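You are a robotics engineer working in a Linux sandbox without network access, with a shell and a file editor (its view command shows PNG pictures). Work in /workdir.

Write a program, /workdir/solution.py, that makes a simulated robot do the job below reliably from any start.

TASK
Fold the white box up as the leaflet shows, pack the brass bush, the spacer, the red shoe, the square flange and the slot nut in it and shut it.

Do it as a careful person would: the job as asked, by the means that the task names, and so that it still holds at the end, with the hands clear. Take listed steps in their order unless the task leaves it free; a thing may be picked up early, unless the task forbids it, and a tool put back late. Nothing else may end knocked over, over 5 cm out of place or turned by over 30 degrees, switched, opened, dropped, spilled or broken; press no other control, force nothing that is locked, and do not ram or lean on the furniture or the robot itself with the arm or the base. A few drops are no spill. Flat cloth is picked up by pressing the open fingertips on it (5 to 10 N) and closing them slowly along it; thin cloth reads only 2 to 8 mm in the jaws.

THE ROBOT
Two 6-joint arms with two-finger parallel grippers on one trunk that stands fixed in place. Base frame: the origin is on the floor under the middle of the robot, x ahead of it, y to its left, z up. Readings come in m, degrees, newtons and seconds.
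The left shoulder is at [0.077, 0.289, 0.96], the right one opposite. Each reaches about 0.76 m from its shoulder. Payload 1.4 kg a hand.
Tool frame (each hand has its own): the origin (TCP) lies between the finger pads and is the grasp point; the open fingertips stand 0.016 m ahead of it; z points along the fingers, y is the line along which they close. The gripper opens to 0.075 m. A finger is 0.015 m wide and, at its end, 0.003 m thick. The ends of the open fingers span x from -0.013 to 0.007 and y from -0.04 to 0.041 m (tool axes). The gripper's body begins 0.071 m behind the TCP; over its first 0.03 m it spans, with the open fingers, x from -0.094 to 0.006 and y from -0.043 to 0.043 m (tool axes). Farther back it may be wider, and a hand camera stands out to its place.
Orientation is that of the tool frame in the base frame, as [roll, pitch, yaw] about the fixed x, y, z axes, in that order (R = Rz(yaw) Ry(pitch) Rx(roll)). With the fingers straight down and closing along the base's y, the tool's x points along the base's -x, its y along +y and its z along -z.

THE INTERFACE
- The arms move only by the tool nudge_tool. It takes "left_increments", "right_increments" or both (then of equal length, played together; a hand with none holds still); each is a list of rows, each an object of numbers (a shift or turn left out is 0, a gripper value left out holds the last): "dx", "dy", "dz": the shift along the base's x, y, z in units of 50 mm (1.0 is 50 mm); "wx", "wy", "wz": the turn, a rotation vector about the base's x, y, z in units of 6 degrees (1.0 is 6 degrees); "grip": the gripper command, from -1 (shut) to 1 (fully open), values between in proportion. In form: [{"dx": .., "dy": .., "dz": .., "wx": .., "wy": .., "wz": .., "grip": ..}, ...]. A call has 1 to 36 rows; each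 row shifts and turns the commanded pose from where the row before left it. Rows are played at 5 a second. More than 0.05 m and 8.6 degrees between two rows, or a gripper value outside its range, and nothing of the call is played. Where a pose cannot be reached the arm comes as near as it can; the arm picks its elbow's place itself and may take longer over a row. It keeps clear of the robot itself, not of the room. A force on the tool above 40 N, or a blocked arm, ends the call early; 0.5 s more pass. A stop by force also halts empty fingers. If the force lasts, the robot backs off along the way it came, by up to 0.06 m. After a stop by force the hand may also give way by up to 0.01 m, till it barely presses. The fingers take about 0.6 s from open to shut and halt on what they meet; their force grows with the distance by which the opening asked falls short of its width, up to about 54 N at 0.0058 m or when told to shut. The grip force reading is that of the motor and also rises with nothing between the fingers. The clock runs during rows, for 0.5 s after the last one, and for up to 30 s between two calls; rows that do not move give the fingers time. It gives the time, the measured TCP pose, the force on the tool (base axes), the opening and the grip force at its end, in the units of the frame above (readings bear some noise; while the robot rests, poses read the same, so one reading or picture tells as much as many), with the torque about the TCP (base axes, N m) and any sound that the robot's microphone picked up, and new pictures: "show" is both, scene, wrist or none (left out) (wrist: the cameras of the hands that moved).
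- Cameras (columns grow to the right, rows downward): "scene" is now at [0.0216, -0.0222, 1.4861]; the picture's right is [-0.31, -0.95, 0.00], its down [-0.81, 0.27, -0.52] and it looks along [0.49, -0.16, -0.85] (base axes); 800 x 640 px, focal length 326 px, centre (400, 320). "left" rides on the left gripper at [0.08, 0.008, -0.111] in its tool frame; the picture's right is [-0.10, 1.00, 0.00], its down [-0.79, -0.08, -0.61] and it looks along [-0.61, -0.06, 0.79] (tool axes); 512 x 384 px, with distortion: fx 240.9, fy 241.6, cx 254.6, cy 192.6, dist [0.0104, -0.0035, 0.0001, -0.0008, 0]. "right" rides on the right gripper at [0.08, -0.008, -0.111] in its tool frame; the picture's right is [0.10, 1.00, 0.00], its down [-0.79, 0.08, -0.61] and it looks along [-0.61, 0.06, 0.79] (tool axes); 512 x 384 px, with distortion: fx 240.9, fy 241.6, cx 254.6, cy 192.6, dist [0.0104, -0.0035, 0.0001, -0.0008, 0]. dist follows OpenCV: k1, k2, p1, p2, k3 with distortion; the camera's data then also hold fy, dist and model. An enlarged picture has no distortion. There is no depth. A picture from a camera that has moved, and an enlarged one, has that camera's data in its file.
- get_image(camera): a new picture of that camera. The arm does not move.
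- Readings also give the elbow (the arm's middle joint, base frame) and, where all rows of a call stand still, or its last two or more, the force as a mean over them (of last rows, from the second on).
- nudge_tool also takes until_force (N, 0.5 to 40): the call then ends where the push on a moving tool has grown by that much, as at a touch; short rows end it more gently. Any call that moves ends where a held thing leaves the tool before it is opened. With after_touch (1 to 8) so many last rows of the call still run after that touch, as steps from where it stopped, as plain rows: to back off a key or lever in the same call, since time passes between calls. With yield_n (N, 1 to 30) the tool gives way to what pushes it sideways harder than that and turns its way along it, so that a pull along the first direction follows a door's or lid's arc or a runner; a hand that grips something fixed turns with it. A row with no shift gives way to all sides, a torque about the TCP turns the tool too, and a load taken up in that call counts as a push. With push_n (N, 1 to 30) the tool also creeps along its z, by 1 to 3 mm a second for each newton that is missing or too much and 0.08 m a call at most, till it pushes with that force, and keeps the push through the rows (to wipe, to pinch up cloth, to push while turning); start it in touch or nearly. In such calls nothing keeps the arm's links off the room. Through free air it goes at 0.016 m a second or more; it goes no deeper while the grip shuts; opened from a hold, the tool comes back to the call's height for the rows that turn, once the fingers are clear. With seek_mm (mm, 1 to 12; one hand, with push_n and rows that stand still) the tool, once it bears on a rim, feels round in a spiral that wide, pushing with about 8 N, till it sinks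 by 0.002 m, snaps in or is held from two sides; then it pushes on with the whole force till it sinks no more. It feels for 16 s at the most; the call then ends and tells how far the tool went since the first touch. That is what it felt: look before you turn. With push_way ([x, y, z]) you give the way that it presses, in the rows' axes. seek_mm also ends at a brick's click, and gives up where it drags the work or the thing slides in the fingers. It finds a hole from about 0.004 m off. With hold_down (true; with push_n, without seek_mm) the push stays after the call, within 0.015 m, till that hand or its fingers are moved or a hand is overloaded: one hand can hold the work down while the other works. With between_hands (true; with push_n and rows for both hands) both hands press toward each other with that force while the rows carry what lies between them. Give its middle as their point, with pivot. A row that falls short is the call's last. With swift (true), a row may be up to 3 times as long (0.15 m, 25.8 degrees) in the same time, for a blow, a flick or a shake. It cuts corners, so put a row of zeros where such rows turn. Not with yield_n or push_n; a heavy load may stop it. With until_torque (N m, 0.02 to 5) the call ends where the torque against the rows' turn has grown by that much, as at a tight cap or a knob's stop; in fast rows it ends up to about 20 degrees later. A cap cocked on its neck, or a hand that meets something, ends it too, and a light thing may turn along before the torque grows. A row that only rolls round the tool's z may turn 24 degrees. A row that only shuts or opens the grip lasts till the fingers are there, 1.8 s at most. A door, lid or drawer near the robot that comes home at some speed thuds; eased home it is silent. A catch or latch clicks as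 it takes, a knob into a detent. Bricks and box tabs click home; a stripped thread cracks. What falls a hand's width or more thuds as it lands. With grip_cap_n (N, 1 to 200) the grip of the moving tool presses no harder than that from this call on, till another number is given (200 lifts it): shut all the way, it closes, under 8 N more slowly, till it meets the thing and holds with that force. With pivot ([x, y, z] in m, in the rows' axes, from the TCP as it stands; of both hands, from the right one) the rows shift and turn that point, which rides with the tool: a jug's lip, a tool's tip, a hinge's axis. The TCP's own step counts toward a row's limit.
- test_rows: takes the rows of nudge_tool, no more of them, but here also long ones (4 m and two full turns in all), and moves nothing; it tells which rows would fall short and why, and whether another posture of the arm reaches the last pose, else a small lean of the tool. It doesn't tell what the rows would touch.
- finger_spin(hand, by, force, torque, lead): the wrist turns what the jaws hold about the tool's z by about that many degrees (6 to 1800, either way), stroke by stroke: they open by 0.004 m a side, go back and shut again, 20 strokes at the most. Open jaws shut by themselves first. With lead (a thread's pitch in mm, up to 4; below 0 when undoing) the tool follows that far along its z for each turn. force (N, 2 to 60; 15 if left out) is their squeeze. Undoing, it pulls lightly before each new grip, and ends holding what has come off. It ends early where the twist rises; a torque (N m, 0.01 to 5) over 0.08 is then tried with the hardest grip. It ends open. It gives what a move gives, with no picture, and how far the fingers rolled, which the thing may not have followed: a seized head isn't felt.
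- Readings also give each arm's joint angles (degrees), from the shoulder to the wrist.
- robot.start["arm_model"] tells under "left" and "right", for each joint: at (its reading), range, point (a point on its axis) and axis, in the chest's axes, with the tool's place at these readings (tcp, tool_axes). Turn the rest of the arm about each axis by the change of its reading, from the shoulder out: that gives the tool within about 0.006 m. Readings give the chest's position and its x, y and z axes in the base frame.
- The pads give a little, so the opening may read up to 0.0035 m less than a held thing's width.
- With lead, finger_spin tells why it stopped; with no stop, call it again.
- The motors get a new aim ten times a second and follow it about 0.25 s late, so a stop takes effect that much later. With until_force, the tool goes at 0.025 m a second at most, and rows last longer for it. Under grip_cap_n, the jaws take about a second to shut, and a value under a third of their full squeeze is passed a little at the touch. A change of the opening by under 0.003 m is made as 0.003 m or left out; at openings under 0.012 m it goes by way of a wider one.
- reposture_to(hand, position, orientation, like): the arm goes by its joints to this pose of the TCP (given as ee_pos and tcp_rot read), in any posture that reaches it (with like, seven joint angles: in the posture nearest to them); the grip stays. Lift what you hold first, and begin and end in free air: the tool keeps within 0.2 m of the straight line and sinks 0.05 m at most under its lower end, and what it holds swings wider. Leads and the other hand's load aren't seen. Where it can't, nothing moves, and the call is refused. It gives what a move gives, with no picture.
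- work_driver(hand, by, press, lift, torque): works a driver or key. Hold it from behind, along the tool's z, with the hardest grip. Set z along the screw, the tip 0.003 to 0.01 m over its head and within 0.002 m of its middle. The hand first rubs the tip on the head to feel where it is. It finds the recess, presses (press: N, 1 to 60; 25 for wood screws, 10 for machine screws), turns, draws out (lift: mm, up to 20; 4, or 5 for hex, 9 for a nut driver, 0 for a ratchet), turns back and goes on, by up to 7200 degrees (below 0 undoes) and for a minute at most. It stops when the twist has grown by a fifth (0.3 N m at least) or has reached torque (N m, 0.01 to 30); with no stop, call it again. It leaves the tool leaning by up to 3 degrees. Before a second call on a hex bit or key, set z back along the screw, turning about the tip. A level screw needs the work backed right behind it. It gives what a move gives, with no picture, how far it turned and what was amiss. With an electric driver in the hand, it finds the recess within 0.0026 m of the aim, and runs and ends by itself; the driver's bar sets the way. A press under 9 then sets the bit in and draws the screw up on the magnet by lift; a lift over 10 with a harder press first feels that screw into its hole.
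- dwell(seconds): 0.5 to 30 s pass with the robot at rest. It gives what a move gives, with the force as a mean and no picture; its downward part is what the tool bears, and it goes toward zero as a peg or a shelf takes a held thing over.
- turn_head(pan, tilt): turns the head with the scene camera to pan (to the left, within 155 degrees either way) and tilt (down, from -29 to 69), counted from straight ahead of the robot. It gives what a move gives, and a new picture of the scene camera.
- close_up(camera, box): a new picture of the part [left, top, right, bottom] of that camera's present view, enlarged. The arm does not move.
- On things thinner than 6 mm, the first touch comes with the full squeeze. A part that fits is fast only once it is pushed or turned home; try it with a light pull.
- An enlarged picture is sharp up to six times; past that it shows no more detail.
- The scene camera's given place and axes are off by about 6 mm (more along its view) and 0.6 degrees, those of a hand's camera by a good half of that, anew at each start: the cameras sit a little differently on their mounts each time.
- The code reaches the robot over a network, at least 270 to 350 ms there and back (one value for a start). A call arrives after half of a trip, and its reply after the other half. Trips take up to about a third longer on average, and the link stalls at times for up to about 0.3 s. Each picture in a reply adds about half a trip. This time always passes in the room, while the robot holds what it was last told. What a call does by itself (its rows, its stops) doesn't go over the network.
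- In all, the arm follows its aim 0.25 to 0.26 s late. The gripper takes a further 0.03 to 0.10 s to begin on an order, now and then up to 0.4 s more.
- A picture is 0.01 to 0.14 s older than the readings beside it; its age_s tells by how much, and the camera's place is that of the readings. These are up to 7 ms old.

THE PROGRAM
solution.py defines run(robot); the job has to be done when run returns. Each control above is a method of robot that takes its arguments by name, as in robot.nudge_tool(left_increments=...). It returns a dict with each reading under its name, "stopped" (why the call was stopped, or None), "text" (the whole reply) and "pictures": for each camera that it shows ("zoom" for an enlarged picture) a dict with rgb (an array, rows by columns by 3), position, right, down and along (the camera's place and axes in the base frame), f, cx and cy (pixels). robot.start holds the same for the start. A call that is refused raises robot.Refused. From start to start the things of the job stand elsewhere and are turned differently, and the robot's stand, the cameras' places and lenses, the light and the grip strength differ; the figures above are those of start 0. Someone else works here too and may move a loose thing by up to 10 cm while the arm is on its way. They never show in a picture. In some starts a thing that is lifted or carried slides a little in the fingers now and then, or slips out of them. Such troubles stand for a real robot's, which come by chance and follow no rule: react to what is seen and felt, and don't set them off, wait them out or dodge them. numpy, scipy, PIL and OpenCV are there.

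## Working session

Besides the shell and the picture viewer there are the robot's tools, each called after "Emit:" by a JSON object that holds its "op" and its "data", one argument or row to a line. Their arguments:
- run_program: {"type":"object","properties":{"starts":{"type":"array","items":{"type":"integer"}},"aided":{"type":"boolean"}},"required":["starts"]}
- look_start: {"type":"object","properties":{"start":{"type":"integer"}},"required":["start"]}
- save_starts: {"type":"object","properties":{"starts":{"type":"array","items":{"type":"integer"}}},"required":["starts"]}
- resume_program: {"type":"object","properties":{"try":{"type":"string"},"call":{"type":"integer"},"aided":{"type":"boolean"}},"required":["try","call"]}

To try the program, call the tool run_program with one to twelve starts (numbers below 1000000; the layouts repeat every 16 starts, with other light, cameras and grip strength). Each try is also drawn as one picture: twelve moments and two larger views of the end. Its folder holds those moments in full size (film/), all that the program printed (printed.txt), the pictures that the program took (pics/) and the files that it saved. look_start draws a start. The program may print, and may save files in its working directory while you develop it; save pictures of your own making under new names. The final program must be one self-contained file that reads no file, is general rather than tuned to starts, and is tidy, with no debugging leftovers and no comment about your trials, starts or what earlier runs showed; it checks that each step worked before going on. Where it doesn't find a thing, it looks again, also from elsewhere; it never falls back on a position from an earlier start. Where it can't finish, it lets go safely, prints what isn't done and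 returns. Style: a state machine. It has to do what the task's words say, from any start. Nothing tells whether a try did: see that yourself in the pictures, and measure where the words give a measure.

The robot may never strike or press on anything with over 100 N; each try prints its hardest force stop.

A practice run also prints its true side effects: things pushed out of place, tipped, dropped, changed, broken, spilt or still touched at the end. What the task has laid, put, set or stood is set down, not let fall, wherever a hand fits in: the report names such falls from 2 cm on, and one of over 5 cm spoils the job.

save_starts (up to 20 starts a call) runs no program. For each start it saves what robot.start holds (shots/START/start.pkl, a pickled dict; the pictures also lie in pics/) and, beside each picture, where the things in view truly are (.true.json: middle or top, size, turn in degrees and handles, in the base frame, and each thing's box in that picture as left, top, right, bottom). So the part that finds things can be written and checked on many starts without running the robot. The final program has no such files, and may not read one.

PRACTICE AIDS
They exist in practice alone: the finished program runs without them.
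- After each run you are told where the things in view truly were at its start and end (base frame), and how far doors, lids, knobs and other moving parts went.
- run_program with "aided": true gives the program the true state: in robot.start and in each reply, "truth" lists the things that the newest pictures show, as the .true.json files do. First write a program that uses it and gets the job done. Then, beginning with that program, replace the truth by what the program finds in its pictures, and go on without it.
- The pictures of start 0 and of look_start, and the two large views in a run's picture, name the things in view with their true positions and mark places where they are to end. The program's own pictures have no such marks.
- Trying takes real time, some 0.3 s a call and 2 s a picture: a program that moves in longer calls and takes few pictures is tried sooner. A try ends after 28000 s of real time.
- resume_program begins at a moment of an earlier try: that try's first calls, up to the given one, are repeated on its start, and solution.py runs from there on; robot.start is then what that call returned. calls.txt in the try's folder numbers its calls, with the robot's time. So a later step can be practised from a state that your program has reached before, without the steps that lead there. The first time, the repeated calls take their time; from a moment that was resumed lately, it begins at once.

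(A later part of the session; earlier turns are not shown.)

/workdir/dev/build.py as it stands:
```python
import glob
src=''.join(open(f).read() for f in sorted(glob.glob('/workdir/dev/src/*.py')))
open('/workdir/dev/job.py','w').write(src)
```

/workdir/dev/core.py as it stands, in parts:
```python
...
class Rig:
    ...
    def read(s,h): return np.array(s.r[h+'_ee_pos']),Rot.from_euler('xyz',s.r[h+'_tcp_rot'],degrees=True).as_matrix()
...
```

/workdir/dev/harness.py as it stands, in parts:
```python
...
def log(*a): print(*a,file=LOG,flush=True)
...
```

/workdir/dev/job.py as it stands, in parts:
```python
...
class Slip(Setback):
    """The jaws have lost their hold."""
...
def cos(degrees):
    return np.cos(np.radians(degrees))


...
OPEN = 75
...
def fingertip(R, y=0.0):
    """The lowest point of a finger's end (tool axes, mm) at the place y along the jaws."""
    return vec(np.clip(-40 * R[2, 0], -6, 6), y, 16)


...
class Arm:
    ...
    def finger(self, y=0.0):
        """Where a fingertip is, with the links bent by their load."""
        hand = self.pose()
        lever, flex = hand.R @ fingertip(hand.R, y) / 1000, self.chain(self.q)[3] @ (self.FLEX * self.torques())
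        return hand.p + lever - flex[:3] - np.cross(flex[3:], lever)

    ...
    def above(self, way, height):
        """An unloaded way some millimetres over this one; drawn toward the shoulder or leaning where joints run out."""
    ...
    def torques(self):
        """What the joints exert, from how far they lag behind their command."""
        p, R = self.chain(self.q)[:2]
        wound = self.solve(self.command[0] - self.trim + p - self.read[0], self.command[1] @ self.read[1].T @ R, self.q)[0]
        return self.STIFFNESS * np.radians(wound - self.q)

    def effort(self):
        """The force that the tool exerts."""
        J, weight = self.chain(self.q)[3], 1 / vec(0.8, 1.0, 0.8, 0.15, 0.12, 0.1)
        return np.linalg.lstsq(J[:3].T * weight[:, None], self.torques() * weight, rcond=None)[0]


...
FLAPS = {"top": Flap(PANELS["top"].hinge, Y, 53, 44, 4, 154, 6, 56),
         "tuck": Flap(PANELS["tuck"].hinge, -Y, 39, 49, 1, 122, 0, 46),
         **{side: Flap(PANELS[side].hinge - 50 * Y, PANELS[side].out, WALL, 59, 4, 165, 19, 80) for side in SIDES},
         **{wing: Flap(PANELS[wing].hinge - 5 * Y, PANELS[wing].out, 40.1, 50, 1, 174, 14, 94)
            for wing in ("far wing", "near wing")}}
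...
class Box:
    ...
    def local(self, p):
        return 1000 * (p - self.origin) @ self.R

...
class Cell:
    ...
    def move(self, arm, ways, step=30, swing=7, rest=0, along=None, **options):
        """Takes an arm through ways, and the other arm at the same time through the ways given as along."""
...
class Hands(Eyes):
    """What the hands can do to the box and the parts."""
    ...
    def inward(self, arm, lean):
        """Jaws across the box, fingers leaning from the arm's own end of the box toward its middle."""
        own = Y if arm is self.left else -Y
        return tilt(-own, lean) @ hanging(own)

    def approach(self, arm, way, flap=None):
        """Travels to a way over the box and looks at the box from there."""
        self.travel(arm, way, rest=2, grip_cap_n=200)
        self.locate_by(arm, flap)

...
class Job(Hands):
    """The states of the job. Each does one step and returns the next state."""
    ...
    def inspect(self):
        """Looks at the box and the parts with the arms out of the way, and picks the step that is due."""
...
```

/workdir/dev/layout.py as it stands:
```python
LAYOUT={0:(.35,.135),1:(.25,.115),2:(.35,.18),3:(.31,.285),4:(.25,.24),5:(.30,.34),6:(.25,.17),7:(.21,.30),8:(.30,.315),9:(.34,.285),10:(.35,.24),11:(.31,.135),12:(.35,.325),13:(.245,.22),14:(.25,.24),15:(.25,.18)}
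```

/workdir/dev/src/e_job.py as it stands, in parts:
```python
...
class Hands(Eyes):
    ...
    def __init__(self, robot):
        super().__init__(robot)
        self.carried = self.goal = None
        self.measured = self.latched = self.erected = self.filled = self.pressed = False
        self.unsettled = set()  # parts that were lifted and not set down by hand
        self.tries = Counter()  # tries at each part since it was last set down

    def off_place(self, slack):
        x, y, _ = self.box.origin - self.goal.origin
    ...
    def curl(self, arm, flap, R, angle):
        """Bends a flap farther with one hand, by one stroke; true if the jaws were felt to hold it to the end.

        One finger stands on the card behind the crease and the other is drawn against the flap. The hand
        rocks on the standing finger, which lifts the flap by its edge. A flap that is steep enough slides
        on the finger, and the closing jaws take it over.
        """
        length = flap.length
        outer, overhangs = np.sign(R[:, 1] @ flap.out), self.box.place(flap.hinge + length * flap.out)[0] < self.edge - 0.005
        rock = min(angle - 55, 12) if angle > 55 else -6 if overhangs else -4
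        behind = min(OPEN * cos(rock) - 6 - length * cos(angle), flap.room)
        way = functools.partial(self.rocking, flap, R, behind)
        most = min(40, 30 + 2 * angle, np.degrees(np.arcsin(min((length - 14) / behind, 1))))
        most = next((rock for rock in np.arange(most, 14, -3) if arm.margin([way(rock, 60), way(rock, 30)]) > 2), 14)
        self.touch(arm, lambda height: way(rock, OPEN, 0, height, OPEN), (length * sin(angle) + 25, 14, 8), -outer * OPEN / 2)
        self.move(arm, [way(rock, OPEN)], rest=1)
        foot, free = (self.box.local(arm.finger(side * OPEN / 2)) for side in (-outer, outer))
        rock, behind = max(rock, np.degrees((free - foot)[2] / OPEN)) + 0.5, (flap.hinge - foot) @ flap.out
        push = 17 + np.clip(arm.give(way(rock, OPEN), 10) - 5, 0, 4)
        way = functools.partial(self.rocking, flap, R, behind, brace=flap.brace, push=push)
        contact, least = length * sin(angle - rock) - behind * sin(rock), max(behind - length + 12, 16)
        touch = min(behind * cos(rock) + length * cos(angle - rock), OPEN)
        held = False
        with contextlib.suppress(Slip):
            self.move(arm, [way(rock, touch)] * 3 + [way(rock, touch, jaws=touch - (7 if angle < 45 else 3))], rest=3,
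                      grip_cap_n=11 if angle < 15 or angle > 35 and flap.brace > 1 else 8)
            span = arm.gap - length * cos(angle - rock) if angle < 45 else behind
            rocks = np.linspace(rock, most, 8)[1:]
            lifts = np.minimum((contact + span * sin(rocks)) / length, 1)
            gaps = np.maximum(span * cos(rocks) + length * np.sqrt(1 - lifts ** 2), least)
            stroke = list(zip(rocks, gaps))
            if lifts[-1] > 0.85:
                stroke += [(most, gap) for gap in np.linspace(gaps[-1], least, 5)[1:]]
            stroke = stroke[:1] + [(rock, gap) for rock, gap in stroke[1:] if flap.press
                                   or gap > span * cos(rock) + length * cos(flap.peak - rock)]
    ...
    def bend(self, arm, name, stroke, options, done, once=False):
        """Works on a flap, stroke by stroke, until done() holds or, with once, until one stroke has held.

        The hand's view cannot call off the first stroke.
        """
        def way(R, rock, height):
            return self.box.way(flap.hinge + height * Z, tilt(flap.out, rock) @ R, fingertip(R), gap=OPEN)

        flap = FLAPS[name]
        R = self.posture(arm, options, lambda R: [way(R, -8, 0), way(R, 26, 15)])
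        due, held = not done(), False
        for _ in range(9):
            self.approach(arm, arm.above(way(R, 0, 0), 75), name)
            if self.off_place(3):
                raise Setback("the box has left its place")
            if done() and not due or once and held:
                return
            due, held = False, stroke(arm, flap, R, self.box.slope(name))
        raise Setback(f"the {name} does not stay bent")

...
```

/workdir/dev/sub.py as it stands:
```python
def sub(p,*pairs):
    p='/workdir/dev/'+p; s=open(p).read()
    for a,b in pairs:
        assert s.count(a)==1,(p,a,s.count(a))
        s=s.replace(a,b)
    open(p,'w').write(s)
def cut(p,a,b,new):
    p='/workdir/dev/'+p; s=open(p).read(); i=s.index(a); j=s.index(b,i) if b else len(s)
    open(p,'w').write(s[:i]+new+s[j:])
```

```bash
cd /workdir/dev; python3 - <<'EOF'
exec(open('/workdir/dev/sub.py').read())
sub('src/e_job.py',
('''        self.tries = Counter()  # tries at each part since it was last set down
''','''        self.tries = Counter()  # tries at each part since it was last set down
        self.weak = 0  # weak pinches at the flap in hand
'''),
('''        on the finger, and the closing jaws take it over.
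''','''        on the finger, and the closing jaws take it over. A weak pinch tells that the standing finger slides;
        the next stroke then shares the load otherwise between the fingers.
'''),
('''        rock, behind = max(rock, np.degrees((free - foot)[2] / OPEN)) + 0.5, (flap.hinge - foot) @ flap.out
''','''        rock, behind = max(rock, np.degrees((free - foot)[2] / OPEN)), (flap.hinge - foot) @ flap.out
        rock += (0.5, 2.5, 4, 1.5)[self.weak % 4 if flat else 0]
'''),
('''        length = flap.length
        outer, overhangs''','''        length, flat = flap.length, angle < 15
        outer, overhangs'''),
('''grip_cap_n=11 if angle < 15 or angle > 35 and flap.brace > 1 else 8)
''','''grip_cap_n=11 if flat or angle > 35 and flap.brace > 1 else 8)
            self.weak += flat and arm.squeeze < 6
            if flat and arm.squeeze < 2.5:
                raise Slip("the fingers slide on the card")
'''),
('''        due, held = not done(), False
''','''        due, held, self.weak = not done(), False, 0
'''))
EOF
python3 -c "import harness"; cd ..; cat > solution.py <<'EOF'
import sys; sys.path.insert(0,'/workdir/dev'); import harness
def run(robot): harness.run(robot,setbacks=0,resume=('127_start55',108),stop='fold_front_ears',most=8)
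EOF
cat tmp/plan.txt | cut -c1-330 | tail -n +7
```

```text
L6/1 <flange [515. 100.]> fla:l21 bus:l21 nut:l21 sho:l28 | bus:l21 spa:l28 sho:l21 fla:l21 nut:r21 14s ok
L7/1 <nut [450. 160.]> spa:l21 | bus:l21 spa:r21 sho:l21 fla:l21 nut:l21 11s ok
L8/1 <shoe [468. 262.]> | bus:l41 spa:l47 spa:r21 sho:l21 fla:l28 nut:l41 14s ok
L9/1 <bush [681. 219.]> sho:l21 nut:l21 | bus:l41 spa:l41 spa:r21 sho:l21 fla:r28 nut:l41 19s ok
L10/1 <flange [436. -15.]> bus:l21 sho:r51 fla:l21 | bus:l21 spa:l35 sho:l21 fla:l28 nut:l35 16s ok
L11/1 <nut [578. -94.]> spa:l21 fla:l21 nut:r21 sho:l21 | bus:l21 spa:r21 sho:l21 fla:l21 nut:l21 14s ok
L12/1 <shoe [518. 264.]> | bus:l35 spa:l35 sho:l21 fla:l21 nut:l28 15s ok
L13/1 <nut [388.  79.]> sho:l21 nut:l21 bus:l21 | bus:l21 spa:l35 sho:l21 fla:l21 nut:l21 13s ok
L14/1 <spacer [490.  -6.]> sho:l21 bus:l28 fla:l21 spa:l21 | bus:l21 spa:l35 sho:l21 fla:l21 nut:l28 27s ok
L15/1 <bush [615.  97.]> nut:l21 spa:l35 fla:l21 sho:l21 | bus:l35 spa:l28 sho:l21 fla:l21 nut:l21 22s ok
```

Emit:
{"op": "resume_program", "data": {
  "try": "127_start55",
  "call": 108,
  "aided": true
}}

```text
start 55: the program ran to its end; ended at 518 s after 114 calls; force stops 1, the hardest at 40 N; side effects: none; picture: runs/128_start55/film.png
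truly, at the start (base frame, m): white box middle [0.342, -0.155, 0.741], turned -166.0 degrees; brass bush middle [0.438, 0.231, 0.75], turned -85.0 degrees; white box inside top [0.343, -0.157, 0.743], turned -166.0 degrees; spacer middle [0.276, 0.083, 0.748], turned -139.0 degrees; red shoe middle [0.55, 0.161, 0.749], turned -103.0 degrees; square flange middle [0.328, 0.235, 0.748], turned -97.0 degrees; slot nut middle [0.357, 0.159, 0.75], turned -176.0 degrees; white box wall top middle [0.311, -0.025, 0.741], turned to -0.0 degrees (shut 90.0, open 0.0); white box front wall middle [0.317, -0.052, 0.741], turned to -0.0 degrees (shut 90.0, open 0.0); white box inner wall middle [0.304, 0.002, 0.741], turned to 0.0 degrees (shut 90.0, open 0.0); white box right front ear middle [0.209, -0.077, 0.741], turned to -0.0 degrees (shut 90.0, open 0.0); white box right side middle [0.234, -0.181, 0.741], turned to 0.0 degrees (shut 90.0, open 0.0); white box left front ear middle [0.425, -0.025, 0.741], turned to -0.0 degrees (shut 90.0, open 0.0); spring collet middle [0.409, 0.404, 0.762], turned 0.0 degrees; twist drill middle [0.509, 0.404, 0.802], turned 0.0 degrees; white box left side middle [0.45, -0.129, 0.741], turned to 0.0 degrees (shut 90.0, open 0.0)
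truly, at the end (base frame, m): white box middle [0.385, -0.114, 0.742], turned -177.0 degrees; brass bush middle [0.438, 0.231, 0.75], turned -85.0 degrees; white box inside top [0.385, -0.116, 0.743], turned -177.0 degrees; spacer middle [0.424, 0.13, 0.748], turned -64.0 degrees; red shoe middle [0.55, 0.161, 0.749], turned -103.0 degrees; square flange middle [0.328, 0.235, 0.748], turned -97.0 degrees; slot nut middle [0.357, 0.159, 0.75], turned -176.0 degrees; black collet nut middle [0.289, 0.459, 0.752], turned 0.0 degrees; black collet nut middle [0.289, 0.544, 0.752], turned 0.0 degrees; spring collet middle [0.409, 0.514, 0.762], turned 0.0 degrees; spring collet middle [0.409, 0.459, 0.762], turned 0.0 degrees; black collet nut middle [0.289, 0.629, 0.752], turned 0.0 degrees; spring collet middle [0.409, 0.404, 0.762], turned 0.0 degrees; collet stand middle [0.409, 0.459, 0.748], turned -90.0 degrees; white box lid flap middle [0.399, -0.417, 0.742], turned to 0.2 degrees (shut 90.0, open 0.0); white box right lid wing middle [0.294, -0.329, 0.742], turned to 0.5 degrees (shut 90.0, open 0.0)
truly, parts that move: white box wall top turns from 90 (shut) to 0 (open) degrees: -0 at the start, -0 to -0 on the way, 0 at the end; white box front wall turns from 90 (shut) to 0 (open) degrees: -0 at the start, -0 to 0.4 on the way, 0.1 at the end; white box inner wall turns from 90 (shut) to 0 (open) degrees: 0 at the start, 0 to 0 on the way, 0 at the end; white box right front ear turns from 90 (shut) to 0 (open) degrees: -0 at the start, -74.3 to 0.2 on the way, -36 at the end; white box right side turns from 90 (shut) to 0 (open) degrees: 0 at the start, 0 to 159.9 on the way, 86.5 at the end; white box left front ear turns from 90 (shut) to 0 (open) degrees: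 -0 at the start, -74.8 to 0.1 on the way, -36.5 at the end; white box left side turns from 90 (shut) to 0 (open) degrees: 0 at the start, 0 to 160.1 on the way, 89.7 at the end; white box right lid wing turns from 90 (shut) to 0 (open) degrees: 0 at the start, 0 to 0.5 on the way, 0.5 at the end
```

```bash
cd /workdir; grep -n "" runs/128_start55/log.txt | sed -n '32,90p' | cut -c1-130; python3 dev/t12.py 128 far,near; sed -n '/== place_blank/,/SETBACK/p' runs/127_start55/log.txt | head -24 | cut -c1-190
```

```text
32:146 curl:1146 r [-142  -50   -2] [-68 -49   2] g74.4 F [ -2   0 -15] ft23 box[ 6 -4  1] -0   
33:147 curl:1156 r [-137  -50   -2] [-76 -51   0] g60.8/7 F [  2   0 -13] ft16 box[ 3 -5  1] -0   
34:148 curl:1171 r [-77 -51   7] [-114  -50   37] g48.0/4 F [  4   0 -14] ft12 box[18 -6  1] -0 near=42 far=70  
35:149 curl:1178 r [-69 -48  58] [-140  -49   83] g75.2 F [0 0 0] ft3 box[18 -6  1] -0 near=19  
36:151 by r [ 380. -125.] 4.0 [0.98] box[ 6 -5  1] 0  | 
37:152 touch:1067 r [-141  -49   -2] [-66 -49   3] g75.2 F [ 1  0 -7] ft11 box[ 6 -5  1] 0   
38:153 touch:1067 r [-141  -49   -1] [-66 -49   3] g74.8 F [  2   0 -14] ft12 box[ 6 -5  1] 0   
39:154 curl:1146 r [-141  -50   -2] [-67 -49   3] g74.4 F [ -2   0 -17] ft18 box[ 6 -5  1] 0   
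40:155 curl:1156 r [-135  -50   -1] [-74 -50   1] g60.4/0 F [  2   0 -12] ft9 box[ 4 -5  1] 0   
41:156 curl:1171 r [-75 -51   8] [-108  -51   37] g44.0/5 F [  5   0 -14] ft16 box[21 -6  1] 0 near=61  
42:157 curl:1178 r [-66 -50  58] [-136  -50   84] g75.2 F [0 0 0] ft3 box[21 -6  1] 0 near=30  
43:159 by r [ 395.2 -124.5] 4.0 [0.97] box[ 5 -6  1] 0  | 
44:160 touch:1067 r [-136  -50   -1] [-61 -50   4] g75.2 F [ 1  0 -7] ft7 box[ 5 -6  1] 0   
45:161 touch:1067 r [-136  -50   -1] [-61 -50   3] g74.8 F [  2   0 -13] ft13 box[ 5 -6  1] 0   
46:162 curl:1146 r [-135  -50   -1] [-60 -50   4] g74.4 F [ -2   0 -19] ft16 box[ 5 -6  1] 0   
47:163 curl:1156 r [-131  -50   -1] [-70 -50   1] g61.6/3 F [  2   0 -15] ft12 box[ 3 -6  1] 0   
48:164 curl:1171 r [-69 -51   8] [-96 -51  32] g36.4/0 F [  6   0 -13] ft15 box[14 -6  1] -1 near=95  
49:165 curl:1178 r [-59 -50  58] [-130  -51   84] g75.2 F [-1  0 -1] ft3 box[15 -7  1] -1 near=47  
50:167 by r [ 404.2 -124.9] 3.4 [0.98] box[ 7 -5  1] -0  | 
51:168 touch:1067 r [-126  -49   -2] [-51 -49   3] g75.2 F [ 1  0 -6] ft10 box[ 7 -5  1] -0   
52:169 touch:1067 r [-126  -49   -2] [-51 -49   3] g74.8 F [  2   0 -13] ft14 box[ 7 -5  1] -0   
53:170 curl:1146 r [-127  -51   -2] [-53 -50   2] g74.4 F [ -2   1 -15] ft20 box[ 7 -5  1] -0   
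54:171 curl:1156 r [-121  -49   -1] [-60 -49   1] g61.2/2 F [  2   0 -14] ft11 box[ 3 -5  1] -0   
55:172 curl:1171 r [-63 -51  12] [-71 -51  19] g10.4/6 F [  5   0 -17] ft13 box[13 -6  1] -0 near=137 nB=-2 nF=-2  
56:173 curl:1178 r [-54 -50  58] [-125  -50   84] g75.2 F [1 0 2] ft4 box[13 -6  1] -0 near=71 nB=-1 nF=-1  
57:175 by r [ 411.2 -124.9] 2.7 [0.97] box[ 7 -5  1] 0  | 
58:178 anchor left [-0.6  0.9  0.3  0.6  0.1  0.6] [-0.2  0.5  0.4  0.3  0.3  0.3] 1.1
59:179 by l [ 413.8 -124.4] 2.8 [0.96] box[ 4 -6  1] 0  | 
60:180 hold:1082 l [ 2 63  3] g0.0 F [ -1   3 -16] ft17 box[ 5 -6  1] 0   
61:182 by r [ 413.6 -126.1] 2.8 [0.94] box[ 5 -4  1] 0  | 
62:183 sweep:1195 r [126 -52  31] [ 51 -51  41] g75.2 F [0 1 0] ft6 box[ 5 -4  1] 0   
63:184 sweep:1196 r [ 64 -50  22] [-11 -50  29] g75.2 F [-5  2 -9] ft11 box[ 5 -4  1] 0 fB=-8 far=138 fF=-8  
64:185 sweep:1198 r [ 61 -51  18] [-14 -51  24] g75.2 F [ -9   1 -18] ft22 box[ 4 -4  1] 0 fB=-30 far=148 fF=-30  
65:186 sweep:1199 r [105 -52  33] [ 31 -51  44] g75.2 F [0 0 0] ft4 box[ 4 -4  1] 0 fB=-17 far=83 fF=-17  
66:189 by r [ 412.7 -125.1] 2.8 [0.95] box[ 5 -5  1] 0  | 
67:190 sweep:1195 r [120 -51  36] [ 46 -51  46] g75.2 F [ 0  1 -2] ft3 box[ 5 -5  1] 0   
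68:191 sweep:1196 r [ 56 -51  22] [-19 -51  30] g75.2 F [ -4   2 -11] ft11 box[ 5 -5  1] 0 fB=-31 far=147 fF=-31  
69:192 sweep:1198 r [ 52 -52  13] [-23 -52  22] g75.2 F [ -8   0 -13] ft16 box[ 5 -5  1] 0 fB=-75 fF=-75 far=160  
70:193 sweep:1199 r [105 -52  36] [ 31 -52  46] g75.2 F [ 0  1 -2] ft5 box[ 5 -5  1] 0 far=90 fB=-36 fF=-36  
71:196 by r [ 413.3 -126. ] 2.4 [0.95] box[ 5 -4  1] 1  | 
72:198 by r [ 411.1 -127.6] 2.4 [0.94] box[ 7 -3  1] 1  | 
73:199 sweep:1195 r [-124  -50   33] [-49 -50  43] g75.2 F [ 2  2 -9] ft1 box[ 7 -3  1] 1   
74:200 sweep:1196 r [-50 -48  25] [ 25 -50  34] g75.2 F [  7   5 -25] ft20 box[ 7 -3  1] 1 nB=-24 nF=-24 near=146  
75:201 sweep:1198 r [-45 -49  16] [ 29 -48  26] g75.2 F [  8   1 -21] ft14 box[ 7 -3  1] 1 nB=-74 nF=-74 near=160  
76:202 sweep:1199 r [-104  -49   35] [-29 -49  45] g75.2 F [ 0  0 -2] ft3 box[ 7 -3  1] 1 nB=-36 near=87 nF=-36  
77:205 by r [ 413.3 -126.2] 2.2 [0.93] box[ 5 -4  1] 1  | 
78:== inspect 206 479.1
79:209 locate [ 412.5 -125.9] 2.6 [0.99] box[ 5 -4  1] 0  | 
80:211 parts [0.12, 0.61, 0.01, 0.31, 0.35, 0.93, 0.96, 0.95, 1.0, 0.95] 
81:== place_blank 211 489.6
82:213 touch:1067 r [   1 -100    1] g0.0 F [-1  0 -6] ft4 box[ 5 -4  1] 0   
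83:214 touch:1067 r [   1 -100    2] g0.0 F [ -1   0 -11] ft8 box[ 5 -4  1] 0   
84:215 drag:1118 r [-33 -80   2] g0.0 F [ -6   3 -11] ft15 box[-27  13   1] 0   
85:216 drag:1120 r [-34 -82   2] g0.0 F [  1  -1 -11] ft10 box[-27  13   1] 0   
86:== inspect 217 510.1
87:219 locate [ 379.2 -109.5] 2.5 [0.99] box[ 6 -5  2] 1  | 
88:221 parts [0.09, 0.94, 0.32, 0.33, 0.43, 0.93, 0.94, 1.0, 0.95] 
89:== fold_front_ears 221 514.3
90:end {'tuck': 0.2, 'near wing': 0.5}
128_start55 far:dz-6,s9+ near:dz-5,s12- near:dz-4,s7+
== place_blank 35 78.9
37 touch:1066 r [  2 -99  -1] g0.0 F [ 0  0 -3] ft2 box[ 4 -6  1] 0   
38 touch:1066 r [  2 -99  -2] g0.0 F [-1  0 -8] ft7 box[ 4 -6  1] 0   
39 touch:1066 r [  2 -99  -1] g0.0 F [ -2   0 -14] ft12 box[ 4 -6  1] 0   
40 drag:1117 r [ 63 -74   5] g0.0 F [  9   4 -18] ft19 box[66 16  1] 1   
41 drag:1119 r [ 68 -75   4] g0.0 F [ -1   1 -19] ft20 box[66 17  1] 1   
== inspect 42 99.6
44 locate [ 390.5 -115.1] 14.7 [0.99] box[ 5 -6  2] 0  | 
46 parts [0.13, 0.84, 0.27, 0.3, 0.32, 0.93, 0.94, 1.0, 0.95] 
== place_blank 46 103.8
48 by l [ 390.8 -115.9] 14.7 [0.98] box[ 5 -6  2] 0  | 
49 hold:1081 l [ 1 57  3] g0.0 F [-1  4 -1] ft6 box[ 5 -8  1] 0   
51 touch:1066 r [   2 -240    4] g0.0 F [ -1   0 -12] ft11 box[ 5 -8  1] 0   
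53 drag:1117 r [ -15 -240    2] g0.0 F [ 0  0 -1] ft5 box[ 1 -8  1] -3   STOP:row 9 (right hand): the force on the tool passed its limit  KEYS:{'stopped in row 9 (right hand)': 'the force on
SETBACK a move was stopped (stopped in row 9 (right hand): the force on the tool passed its limit at 40 N (the readings are from after the stop); the commanded pose is now the measured one)
== place_blank 64 143.9
66 by l [ 388.5 -119.5] 12.3 [0.98] box[ 5 -5  1] -0  | 
67 hold:1081 l [ 3 58  3] g0.0 F [-1  2 -2] ft5 box[ 5 -6  1] -0   
69 touch:1066 r [   1 -238    3] g0.0 F [-1 -1 -8] ft6 box[ 5 -6  1] -0   
70 touch:1066 r [   1 -239    3] g0.0 F [ -1  -1 -13] ft11 box[ 5 -6  1] -0   
71 drag:1117 r [ -54 -236    2] g0.0 F [ -7   2 -12] ft15 box[-7 -7  1] -8   
72 drag:1119 r [ -55 -235    2] g0.0 F [  0   0 -14] ft13 box[-7 -7  1] -8   
== inspect 74 173.3
77 locate [ 376.8 -123.7] 4.4 [1.0] box[ 6 -5  1] -0  | 
```

```bash
cd /workdir; cat > solution.py <<'EOF'
import sys; sys.path.insert(0,'/workdir/dev'); import harness, inspect, textwrap, job
src=textwrap.dedent(inspect.getsource(job.Hands.curl)).replace("[self.weak % 4 if flat else 0]","[1 if flap.out[0] < -0.5 else 0]")
ns=dict(vars(job)); exec(src,ns); job.Hands.curl=ns['curl']
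def run(robot): harness.run(robot,setbacks=0,resume=('127_start55',108),most=1)
EOF
```

```text
(no output)
```

Emit:
{"op": "resume_program", "data": {
  "try": "127_start55",
  "call": 108,
  "aided": true
}}

```text
start 55: the program ran to its end; ended at 459 s after 96 calls; force stops 0; side effects: none; picture: runs/129_start55/film.png
truly, at the start (base frame, m): white box middle [0.342, -0.155, 0.741], turned -166.0 degrees; brass bush middle [0.438, 0.231, 0.75], turned -85.0 degrees; white box inside top [0.343, -0.157, 0.743], turned -166.0 degrees; spacer middle [0.276, 0.083, 0.748], turned -139.0 degrees; red shoe middle [0.55, 0.161, 0.749], turned -103.0 degrees; square flange middle [0.328, 0.235, 0.748], turned -97.0 degrees; slot nut middle [0.357, 0.159, 0.75], turned -176.0 degrees; white box wall top middle [0.311, -0.025, 0.741], turned to -0.0 degrees (shut 90.0, open 0.0); white box front wall middle [0.317, -0.052, 0.741], turned to -0.0 degrees (shut 90.0, open 0.0); white box inner wall middle [0.304, 0.002, 0.741], turned to 0.0 degrees (shut 90.0, open 0.0); white box right front ear middle [0.209, -0.077, 0.741], turned to -0.0 degrees (shut 90.0, open 0.0); white box right side middle [0.234, -0.181, 0.741], turned to 0.0 degrees (shut 90.0, open 0.0); white box left front ear middle [0.425, -0.025, 0.741], turned to -0.0 degrees (shut 90.0, open 0.0); spring collet middle [0.409, 0.404, 0.762], turned 0.0 degrees; twist drill middle [0.509, 0.404, 0.802], turned 0.0 degrees; white box left side middle [0.45, -0.129, 0.741], turned to 0.0 degrees (shut 90.0, open 0.0)
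truly, at the end (base frame, m): white box middle [0.431, -0.126, 0.741], turned -176.0 degrees; brass bush middle [0.438, 0.231, 0.75], turned -85.0 degrees; white box inside top [0.431, -0.128, 0.743], turned -176.0 degrees; spacer middle [0.424, 0.13, 0.748], turned -64.0 degrees; red shoe middle [0.55, 0.161, 0.749], turned -103.0 degrees; square flange middle [0.328, 0.235, 0.748], turned -97.0 degrees; slot nut middle [0.357, 0.159, 0.75], turned -176.0 degrees; white box right side middle [0.32, -0.135, 0.742], turned to 0.2 degrees (shut 90.0, open 0.0); white box right back ear middle [0.328, -0.24, 0.742], turned to 0.5 degrees (shut 90.0, open 0.0); white box back wall middle [0.439, -0.232, 0.742], turned to 0.1 degrees (shut 90.0, open 0.0); white box right front ear middle [0.312, -0.027, 0.742], turned to 0.3 degrees (shut 90.0, open 0.0); white box right lid wing middle [0.346, -0.344, 0.742], turned to 0.4 degrees (shut 90.0, open 0.0); white box front wall middle [0.423, -0.02, 0.742], turned to 0.3 degrees (shut 90.0, open 0.0); white box lid middle [0.446, -0.333, 0.742], turned to -0.1 degrees (shut 90.0, open 0.0); white box left side middle [0.526, -0.12, 0.765], turned to 69.2 degrees (shut 90.0, open 0.0); white box wall top middle [0.421, 0.007, 0.742], turned to -0.0 degrees (shut 90.0, open 0.0)
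truly, parts that move: white box wall top turns from 90 (shut) to 0 (open) degrees: -0 at the start, -0 to -0 on the way, -0 at the end; white box front wall turns from 90 (shut) to 0 (open) degrees: -0 at the start, -0 to 0.4 on the way, 0.3 at the end; white box inner wall turns from 90 (shut) to 0 (open) degrees: 0 at the start, 0 to 0 on the way, 0 at the end; white box right front ear turns from 90 (shut) to 0 (open) degrees: -0 at the start, -0 to 0.3 on the way, 0.3 at the end; white box right side turns from 90 (shut) to 0 (open) degrees: 0 at the start, 0 to 1.4 on the way, 0.2 at the end; white box left front ear turns from 90 (shut) to 0 (open) degrees: -0 at the start, -1.1 to 0.1 on the way, -1.1 at the end; white box left side turns from 90 (shut) to 0 (open) degrees: 0 at the start, 0 to 135.3 on the way, 69.2 at the end; white box lid flap turns from 90 (shut) to 0 (open) degrees: 0.3 at the start, 0.3 to 0.3 on the way, 0.3 at the end
SETBACK fold_sides the near does not stay bent
```

```bash
cd /workdir; grep -E "curl| by " runs/129_start55/log.txt | cut -c1-130 | tail -32; cat tmp/plan.txt | cut -c1-330 | grep -v " ok$"; wc -l tmp/plan.txt
```

```text
154 curl:17 r [-141  -50   -2] [-67 -50   4] g74.4 F [ -2   1 -18] ft15 box[ 5 -5  1] -0   
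155 curl:27 r [-132  -50   -1] [-71 -50   1] g61.2/2 F [ 1  1 -9] ft5 box[ 7 -5  1] -0   
156 curl:49 r [-68 -50  57] [-143  -50   57] g75.2 F [0 0 5] ft1 box[ 9 -5  1] -0   
158 by r [ 381.6 -126. ] 4.4 [0.98] box[ 5 -3  1] -0  | 
161 curl:17 r [-143  -50   -2] [-69 -50   2] g74.4 F [ -2   1 -16] ft18 box[ 5 -3  1] -0   
162 curl:27 r [-130  -48    0] [-70 -47   2] g60.0/0 F [ 1  0 -9] ft0 box[10 -4  1] -0 far=70  
163 curl:49 r [-69 -51  59] [-144  -51   59] g75.2 F [0 0 1] ft2 box[ 9 -4  1] -0   
165 by r [ 384.8 -125.7] 4.2 [0.98] box[ 6 -4  1] -0  | 
168 curl:17 r [-141  -48   -2] [-67 -48   3] g74.4 F [ -2   0 -18] ft17 box[ 6 -4  1] -0   
169 curl:27 r [-134  -48   -1] [-70 -48   0] g64.0/4 F [ 1  0 -5] ft6 box[ 5 -4  1] -0   
170 curl:42 r [-70 -50   5] [-115  -50   34] g53.6/0 F [  3   0 -16] ft15 box[14 -4  1] 1   
171 curl:49 r [-68 -50  57] [-139  -51   79] g74.8 F [1 0 2] ft2 box[14 -4  1] 1   
173 by r [ 392.5 -124.5] 4.8 [0.98] box[ 6 -5  1] 0  | 
176 curl:17 r [-143  -51   -2] [-69 -51   2] g74.4 F [ -2   1 -15] ft18 box[ 6 -5  1] 0   
177 curl:27 r [-133  -51   -1] [-71 -50   0] g61.6/5 F [ 1  1 -5] ft6 box[ 6 -5  1] 0   
178 curl:42 r [-75 -51   6] [-120  -51   35] g54.4/0 F [  5   1 -13] ft15 box[14 -5  1] -1   
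179 curl:49 r [-68 -51  57] [-140  -51   78] g74.8 F [1 0 3] ft4 box[14 -5  1] -1   
181 by r [ 400.5 -124. ] 4.7 [0.98] box[ 6 -5  1] -1  | 
184 curl:17 r [-143  -52   -2] [-69 -52   3] g74.4 F [ -2   1 -14] ft18 box[ 6 -5  1] -1   
185 curl:27 r [-134  -52   -2] [-72 -52   0] g62.0/6 F [ 1  1 -4] ft10 box[ 5 -4  1] -1 near=1  
186 curl:42 r [-76 -52   6] [-119  -52   34] g51.2/0 F [  5   1 -12] ft15 box[11 -5  1] -1 near=0  
187 curl:49 r [-69 -51  57] [-140  -51   79] g74.4 F [1 0 3] ft1 box[11 -5  1] -1   
189 by r [ 405.4 -123.5] 4.5 [0.98] box[ 6 -5  1] -1  | 
192 curl:17 r [-141  -51   -2] [-68 -51   3] g74.0 F [ -2   1 -17] ft19 box[ 6 -5  1] -1   
193 curl:27 r [-133  -51   -1] [-72 -51   0] g60.8/3 F [ 1  1 -8] ft5 box[ 7 -4  1] -1 near=1  
194 curl:42 r [-72 -51   5] [-117  -51   34] g53.6/0 F [  3   1 -15] ft16 box[17 -5  1] -1   
195 curl:49 r [-69 -51  58] [-141  -51   79] g75.2 F [1 0 4] ft3 box[17 -5  1] -1   
197 by r [ 416.9 -122.9] 4.2 [0.98] box[ 6 -5  1] -0  | 
200 curl:17 r [-141  -50   -2] [-67 -50   3] g74.4 F [ -2   0 -17] ft20 box[ 6 -5  1] -0   
201 curl:27 r [-134  -50   -1] [-71 -50   0] g62.4/6 F [ 1  1 -9] ft9 box[ 6 -5  1] -0   
202 curl:42 r [-72 -51   6] [-116  -51   37] g54.4/0 F [  4   1 -14] ft16 box[14 -4  1] -0 near=0  
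203 curl:49 r [-68 -51  57] [-139  -51   79] g74.4 F [1 0 5] ft2 box[14 -4  1] -0   
L0/5 fla:l21 sho:l35 bus:l21 | <nut [641. -14.]> bus:l28 spa:r41 sho:l21 fla:r21 27s FAIL no hand can bring the remaining parts into the box{'brass bush': (array([ 393., -144.]), -7), 'spacer': (array([ 476., -138.]), 5), 'red shoe': (array([393., -83.]), 5), 'square flange': (array([472., -79.]), -85), 'slot nut': (array([641.,
64 tmp/plan.txt
```

```bash
cd /workdir; cat > solution.py <<'EOF'
import sys; sys.path.insert(0,'/workdir/dev'); import harness
from harness import *
class D(Dev):
    def play(s,commands,**k): Job.play(s,commands,**k)
    def grid(self):
        arm=self.right
        for name,lean,bias,brace,push in [('near',10,0,4,17),('far',10,0,4,17)]+[('near',10,b,br,17) for br in(0,-3,8) for b in(0,2)]+[('near',10,4,4,17),('near',10,-2,4,17),('near',10,0,4,24),('near',10,0,0,24),('near',20,0,4,17),('near',0,0,4,17),('far',10,0,0,17),('far',10,0,-3,17),('near',10,0,4,17)]:
            flap=FLAPS[name]; R=self.inward(arm,lean); length=flap.length
            self.approach(arm,arm.above(self.box.way(flap.hinge,R,fingertip(R),gap=OPEN),75),name)
            outer=np.sign(R[:,1]@flap.out); rock=-4; behind=OPEN*cos(rock)-6-length
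            way=functools.partial(self.rocking,flap,R,behind)
            self.touch(arm,lambda height: way(rock,OPEN,0,height,OPEN),(25,14,8),-outer*OPEN/2)
            self.move(arm,[way(rock,OPEN)],rest=1)
            def tips(): return [self.box.local(arm.finger(side*OPEN/2 if arm.gap>73 else side*arm.gap/2))[[0,2]] for side in(-outer,outer)]
            foot,free=(self.box.local(arm.finger(side*OPEN/2)) for side in(-outer,outer)); a=tips(); t0=arm.torques()
            rock,behind=max(rock,np.degrees((free-foot)[2]/OPEN))+.5+bias,(flap.hinge-foot)@flap.out
            way=functools.partial(self.rocking,flap,R,behind,brace=brace,push=push)
            touch=min(behind*cos(rock)+length*cos(rock),OPEN)
            self.move(arm,[way(rock,touch)]*4); b=tips(); fb=arm.effort()@self.box.R; tb=arm.torques()
            try: self.move(arm,[way(rock,touch,jaws=touch-7)],rest=3,grip_cap_n=11)
            except Setback as e: log(e)
            log('GRID',name,lean,bias,brace,push,'|',*a,'|',*b,fb,'|',*tips(),arm.effort()@self.box.R,f'touch {touch:.1f} g{arm.gap:.1f}/{arm.squeeze:.0f}','\n      q',arm.q.round(),'tau',t0,tb,arm.torques())
            way=functools.partial(way,brace=0)
            self.move(arm,[way(rock,OPEN,push=8,jaws=OPEN)]*2+[way(rock,OPEN,push=0,jaws=OPEN),way(rock/2,OPEN,push=0,height=60)],grip_cap_n=200)
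def run(robot): harness.run(robot,setbacks=0,resume=('127_start55',108),most=1,cls=D,state='grid')
EOF
```

```text
(no output)
```

Emit:
{"op": "resume_program", "data": {
  "try": "127_start55",
  "call": 108,
  "aided": true
}}

```text
start 55: the program ran to its end; ended at 517 s after 133 calls; force stops 0; side effects: none; picture: runs/130_start55/film.png
truly, at the start (base frame, m): white box middle [0.342, -0.155, 0.741], turned -166.0 degrees; brass bush middle [0.438, 0.231, 0.75], turned -85.0 degrees; white box inside top [0.343, -0.157, 0.743], turned -166.0 degrees; spacer middle [0.276, 0.083, 0.748], turned -139.0 degrees; red shoe middle [0.55, 0.161, 0.749], turned -103.0 degrees; square flange middle [0.328, 0.235, 0.748], turned -97.0 degrees; slot nut middle [0.357, 0.159, 0.75], turned -176.0 degrees; white box wall top middle [0.311, -0.025, 0.741], turned to -0.0 degrees (shut 90.0, open 0.0); white box front wall middle [0.317, -0.052, 0.741], turned to -0.0 degrees (shut 90.0, open 0.0); white box inner wall middle [0.304, 0.002, 0.741], turned to 0.0 degrees (shut 90.0, open 0.0); white box right front ear middle [0.209, -0.077, 0.741], turned to -0.0 degrees (shut 90.0, open 0.0); white box right side middle [0.234, -0.181, 0.741], turned to 0.0 degrees (shut 90.0, open 0.0); white box left front ear middle [0.425, -0.025, 0.741], turned to -0.0 degrees (shut 90.0, open 0.0); spring collet middle [0.409, 0.404, 0.762], turned 0.0 degrees; twist drill middle [0.509, 0.404, 0.802], turned 0.0 degrees; white box left side middle [0.45, -0.129, 0.741], turned to 0.0 degrees (shut 90.0, open 0.0)
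truly, at the end (base frame, m): white box middle [0.4, -0.126, 0.741], turned -175.0 degrees; brass bush middle [0.438, 0.231, 0.75], turned -85.0 degrees; white box inside top [0.4, -0.128, 0.743], turned -175.0 degrees; spacer middle [0.424, 0.13, 0.748], turned -64.0 degrees; red shoe middle [0.55, 0.161, 0.749], turned -103.0 degrees; square flange middle [0.328, 0.235, 0.748], turned -97.0 degrees; slot nut middle [0.357, 0.159, 0.75], turned -176.0 degrees; white box right side middle [0.29, -0.137, 0.742], turned to 0.9 degrees (shut 90.0, open 0.0); white box right back ear middle [0.3, -0.242, 0.742], turned to 0.6 degrees (shut 90.0, open 0.0); white box back wall middle [0.41, -0.232, 0.742], turned to 0.1 degrees (shut 90.0, open 0.0); white box right front ear middle [0.28, -0.03, 0.742], turned to 0.4 degrees (shut 90.0, open 0.0); white box right lid wing middle [0.32, -0.345, 0.742], turned to 0.4 degrees (shut 90.0, open 0.0); white box front wall middle [0.39, -0.021, 0.742], turned to 0.3 degrees (shut 90.0, open 0.0); white box lid middle [0.42, -0.333, 0.742], turned to -0.1 degrees (shut 90.0, open 0.0); white box wall top middle [0.388, 0.007, 0.742], turned to 0.0 degrees (shut 90.0, open 0.0); white box left side middle [0.511, -0.116, 0.742], turned to 1.0 degrees (shut 90.0, open 0.0)
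truly, parts that move: white box wall top turns from 90 (shut) to 0 (open) degrees: -0 at the start, -0 to -0 on the way, 0 at the end; white box front wall turns from 90 (shut) to 0 (open) degrees: -0 at the start, -0 to 0.3 on the way, 0.3 at the end; white box inner wall turns from 90 (shut) to 0 (open) degrees: 0 at the start, 0 to 0 on the way, 0 at the end; white box right front ear turns from 90 (shut) to 0 (open) degrees: -0 at the start, -0 to 0.4 on the way, 0.4 at the end; white box right side turns from 90 (shut) to 0 (open) degrees: 0 at the start, 0 to 1.4 on the way, 0.9 at the end; white box left front ear turns from 90 (shut) to 0 (open) degrees: -0 at the start, -0 to 0.4 on the way, 0.4 at the end; white box left side turns from 90 (shut) to 0 (open) degrees: 0 at the start, 0 to 1 on the way, 1 at the end; white box lid flap turns from 90 (shut) to 0 (open) degrees: 0.3 at the start, 0.3 to 0.3 on the way, 0.3 at the end
```

```bash
cd /workdir; grep -v " by r" runs/130_start55/log.txt | cut -c1-220 | sed 's/  */ /g'
```

```text
== grid 108 254.1
GRID near 10 0 4 17 | [-67.7 1.7] [-142.6 -2.6] | [-67.4 1.7] [-142.3 -1.4] [ 1.8 0.2 -12.1] | [-72.7 0.9] [-133.5 -1.3] [ 1.6 0.1 -12.3] touch 68.0 g60.8/4 
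 q [ 30. 18. 142. 15. 80. -61.] tau [-0.1 2.1 4.9 0.4 -0.4 0.1] [-0.8 3.4 -0.2 -0.3 -0. -0.2] [ 0.2 1.3 2.3 -0.4 0. -0.1]
GRID far 10 0 4 17 | [65.3 4.1] [140.1 -1.4] | [66.8 1.8] [141.8 -1.5] [ -2.2 0.3 -13.8] | [72.6 1.3] [139.8 -1.3] [ -2.5 0.4 -13.8] touch 70.3 g67.2/9 
 q [ 18. 56. 74. 52. 78. -74.] tau [-0.8 6.4 2.5 -1. -0.1 -0.2] [-0.2 6.7 3. 0.3 -0.3 0. ] [ 0.5 6.2 3.9 0.3 -0.3 0. ]
GRID near 10 0 0 17 | [-67.8 2.1] [-142.6 -2.7] | [-65.7 2.6] [-140.6 -1.7] [ -2.2 0.4 -13.4] | [-76.4 0.5] [-136.4 -1.8] [ -1.8 0.2 -11.6] touch 67.9 g60.0/1 
 q [ 30. 18. 143. 15. 80. -61.] tau [ 0.8 3.8 2.7 0.5 -0.4 0.1] [-1.5 4.8 1. 0.6 -0.4 0. ] [-0.8 3.1 2. 0.4 -0.3 0. ]
GRID near 10 2 0 17 | [-67.6 2.4] [-142.5 -1.9] | [-67.9 0.6] [-142.9 0.1] [-2.1 0.6 -7.3] | [-73.1 0.7] [-134.7 0.2] [-2.3 0.5 -8.2] touch 68.2 g61.6/2 
 q [ 29. 18. 141. 18. 79. -62.] tau [ 0.8 2.8 5.2 0.3 -0.4 0.2] [-1. 3.6 0. 0.5 -0.4 -0. ] [ 0.1 3.1 1. 0.4 -0.3 0.1]
GRID near 10 0 -3 17 | [-68.6 2.1] [-143.5 -2.3] | [-66.4 0.8] [-141.3 -2.2] [ -5.1 0.2 -10.1] | [-75.6 0. ] [-136. -2.] [-4.9 0.3 -8.4] touch 67.1 g60.4/6 
 q [ 30. 17. 143. 15. 79. -61.] tau [ 0.6 3.6 3.3 0.5 -0.4 0.1] [ 0.5 2.7 3.8 1.1 -0.5 0.2] [ 1.6 3.1 2.7 1. -0.4 0.2]
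GRID near 10 2 -3 17 | [-67.2 2.3] [-142. -2.2] | [-66.7 0.1] [-141.7 -0.7] [-5.1 0.5 -5.1] | [-72.3 0.4] [-134.3 -0.2] [-5.1 0.3 -7.1] touch 68.6 g62.0/4 
 q [ 30. 18. 142. 17. 79. -62.] tau [-0.2 2.4 5. 0.4 -0.4 0.2] [ 1.4 3.5 1.3 1.1 -0.5 0.2] [ 1.3 3.2 2.3 1.1 -0.4 0.2]
GRID near 10 0 8 17 | [-66.7 3.4] [-141.5 -1.5] | [-70.5 0.2] [-145.4 -1.8] [ 6. 0.5 -12.3] | [-73.8 0.5] [-135.8 -1.8] [ 5.3 0.5 -10.8] touch 69.0 g62.0/2 
 q [ 30. 16. 144. 13. 80. -61.] tau [ 1.7 4.8 3.3 0.5 -0.4 0.2] [ 0.2 0.7 0.1 -1.4 0.3 -0.3] [ 0.9 0.9 -0.2 -1.2 0.3 -0.2]
GRID near 10 2 8 17 | [-67.2 3.6] [-142. -1.6] | [-53.1 3.5] [-127.9 -2. ] [ 2.2 0.2 -1.9] | [-54.3 3.4] [-117.3 -2.1] [1.1 0. 0.4] touch 68.6 g63.2/0 
 q [ 30. 17. 143. 12. 80. -62.] tau [ 1. 5.7 1.9 0.5 -0.4 0.2] [ 0.8 2.3 -3. -0.4 0.1 -0.1] [ 0.4 0.6 -1.5 -0.2 0.1 -0.1]
GRID near 10 4 4 17 | [-68.2 2.7] [-143. -2.] | [-61.8 1.2] [-136.8 1.3] [ 0.8 0.6 -6.4] | [-68.5 0.9] [-128.5 1. ] [ 0.7 0.1 -5.8] touch 67.6 g60.0/0 
 q [ 28. 21. 137. 19. 78. -63.] tau [ 0.8 4.6 2.8 0.5 -0.4 0.1] [-0.1 2.1 -0.3 -0.2 -0.1 -0.1] [-0.1 1.6 0.1 -0.2 0. -0. ]
GRID near 10 -2 4 17 | [-69.1 1.7] [-143.9 -3. ] | [-68.1 3.8] [-142.9 -1.6] [ 2.9 0.2 -22.3] | [-83.6 0.7] [-143.1 -1.8] [ 3.7 -0.2 -20.3] touch 66.5 g59.6/0 
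 q [ 30. 18. 142. 14. 80. -61.] tau [ 0.2 3.9 2.2 0.5 -0.4 0.2] [ 1.2 5.4 1.4 -0.5 0. -0. ] [ 0.5 4.3 1.1 -0.7 0.2 -0.1]
GRID near 10 0 4 24 | [-68.3 2.7] [-143.2 -2.2] | [-67. 1.6] [-142. -1.8] [ 0.6 0.7 -17.5] | [-76.7 0.3] [-138.3 -1.8] [ 0.9 0.5 -16.7] touch 67.4 g61.6/3 
 q [ 29. 19. 141. 16. 80. -62.] tau [ 1.6 5.4 1.6 0.6 -0.3 0.2] [ 1.3 4.8 1.4 -0.1 -0.2 0. ] [ 0.2 4.4 1.1 -0.2 -0.1 0. ]
GRID near 10 0 0 24 | [-68.3 1.7] [-143.2 -2.8] | [-68.7 0.1] [-143.7 -2.8] [ -3.4 1.1 -12.3] | [-75.7 -0. ] [-137.6 -2.2] [ -3.2 1.1 -13.7] touch 67.4 g62.0/6 
 q [ 29. 19. 140. 16. 80. -62.] tau [ 0.4 2.9 3.7 0.4 -0.4 0.2] [ 1.1 4.8 1.5 0.7 -0.5 0.1] [ 1.6 5. 1.8 0.6 -0.5 0.2]
GRID near 20 0 4 17 | [-69. 2.7] [-143.9 -1.9] | [-69.8 1. ] [-144.7 -1.8] [ 1.8 -0.2 -10.2] | [-76.4 0.6] [-136.4 -1.9] [ 1.5 0.1 -9.6] touch 66.7 g60.0/0 
 q [ 22. 17. 144. 12. 70. -69.] tau [0.2 5.1 2.7 0.7 0.1 0.1] [ 0.9 3.8 -1.4 -0.1 0.3 -0.1] [ 0.6 3.2 -0.8 -0.1 0.3 -0. ]
GRID near 0 0 4 17 | [-69.7 1.7] [-144.6 -2.6] | [-69.5 1.4] [-144.5 -1.6] [ 1.7 1.2 -9.4] | [-77.3 0.7] [-136. -1.1] [ 2. 0.5 -11.9] touch 66.0 g58.8/4 
 q [ 34. 23. 136. 21. 88. -60.] tau [-0.1 3.8 1.9 0.2 -0.8 0.1] [ 0.1 4.7 -2.6 -0.5 -0.4 -0. ] [ 0. 2.9 0.1 -0.7 -0.3 -0. ]
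GRID far 10 0 0 17 | [66.8 3.5] [141.6 -1.7] | [67.4 2.1] [142.3 -1.8] [ 1.6 0.5 -15.2] | [72.9 1.3] [139.2 -1.5] [ 1.4 0.5 -13.7] touch 68.9 g66.4/9 
 q [ 18. 59. 68. 55. 78. -75.] tau [-0.5 6. 3. -0.9 -0.1 -0.2] [ 0.2 4.2 5.3 -0.8 -0.1 -0.1] [-0.4 5.3 3. -0.6 -0.2 -0.1]
GRID far 10 0 -3 17 | [66. 3.5] [140.8 -2.2] | [64.6 1.8] [139.4 -2.4] [ 4.7 0.7 -13.9] | [74.4 1.5] [137.6 -1.3] [ 4.2 0.7 -14.4] touch 69.7 g63.2/6 
 q [ 17. 59. 66. 55. 78. -76.] tau [-0.2 4.9 4.8 -1.1 -0.1 -0.2] [-0.5 4.5 2.2 -1.4 -0.1 -0.2] [ 0.1 4.3 3.3 -1.3 -0.1 -0.2]
GRID near 10 0 4 17 | [-68.4 1.8] [-143.3 -2.5] | [-67.5 -0.7] [-142.4 -2.3] [ 1.7 0.3 -10.9] | [-73. -0.7] [-136.2 -2.4] [ 1.5 0.3 -9.4] touch 67.3 g63.2/7 
 q [ 28. 21. 137. 17. 79. -65.] tau [ 0.5 2.9 4.4 0.4 -0.4 0.2] [ 0.8 -1.3 4.7 -0.6 0. -0.1] [ 0.3 -0.7 3.5 -0.5 -0. -0.1]
end {'near': 0.9, 'near back ear': 0.6, 'back': 0.1, 'near front ear': 0.4, 'near wing': 0.4, 'front': 0.3, 'lid': -0.1, 'top': 0.0, 'far': 1.0}
```

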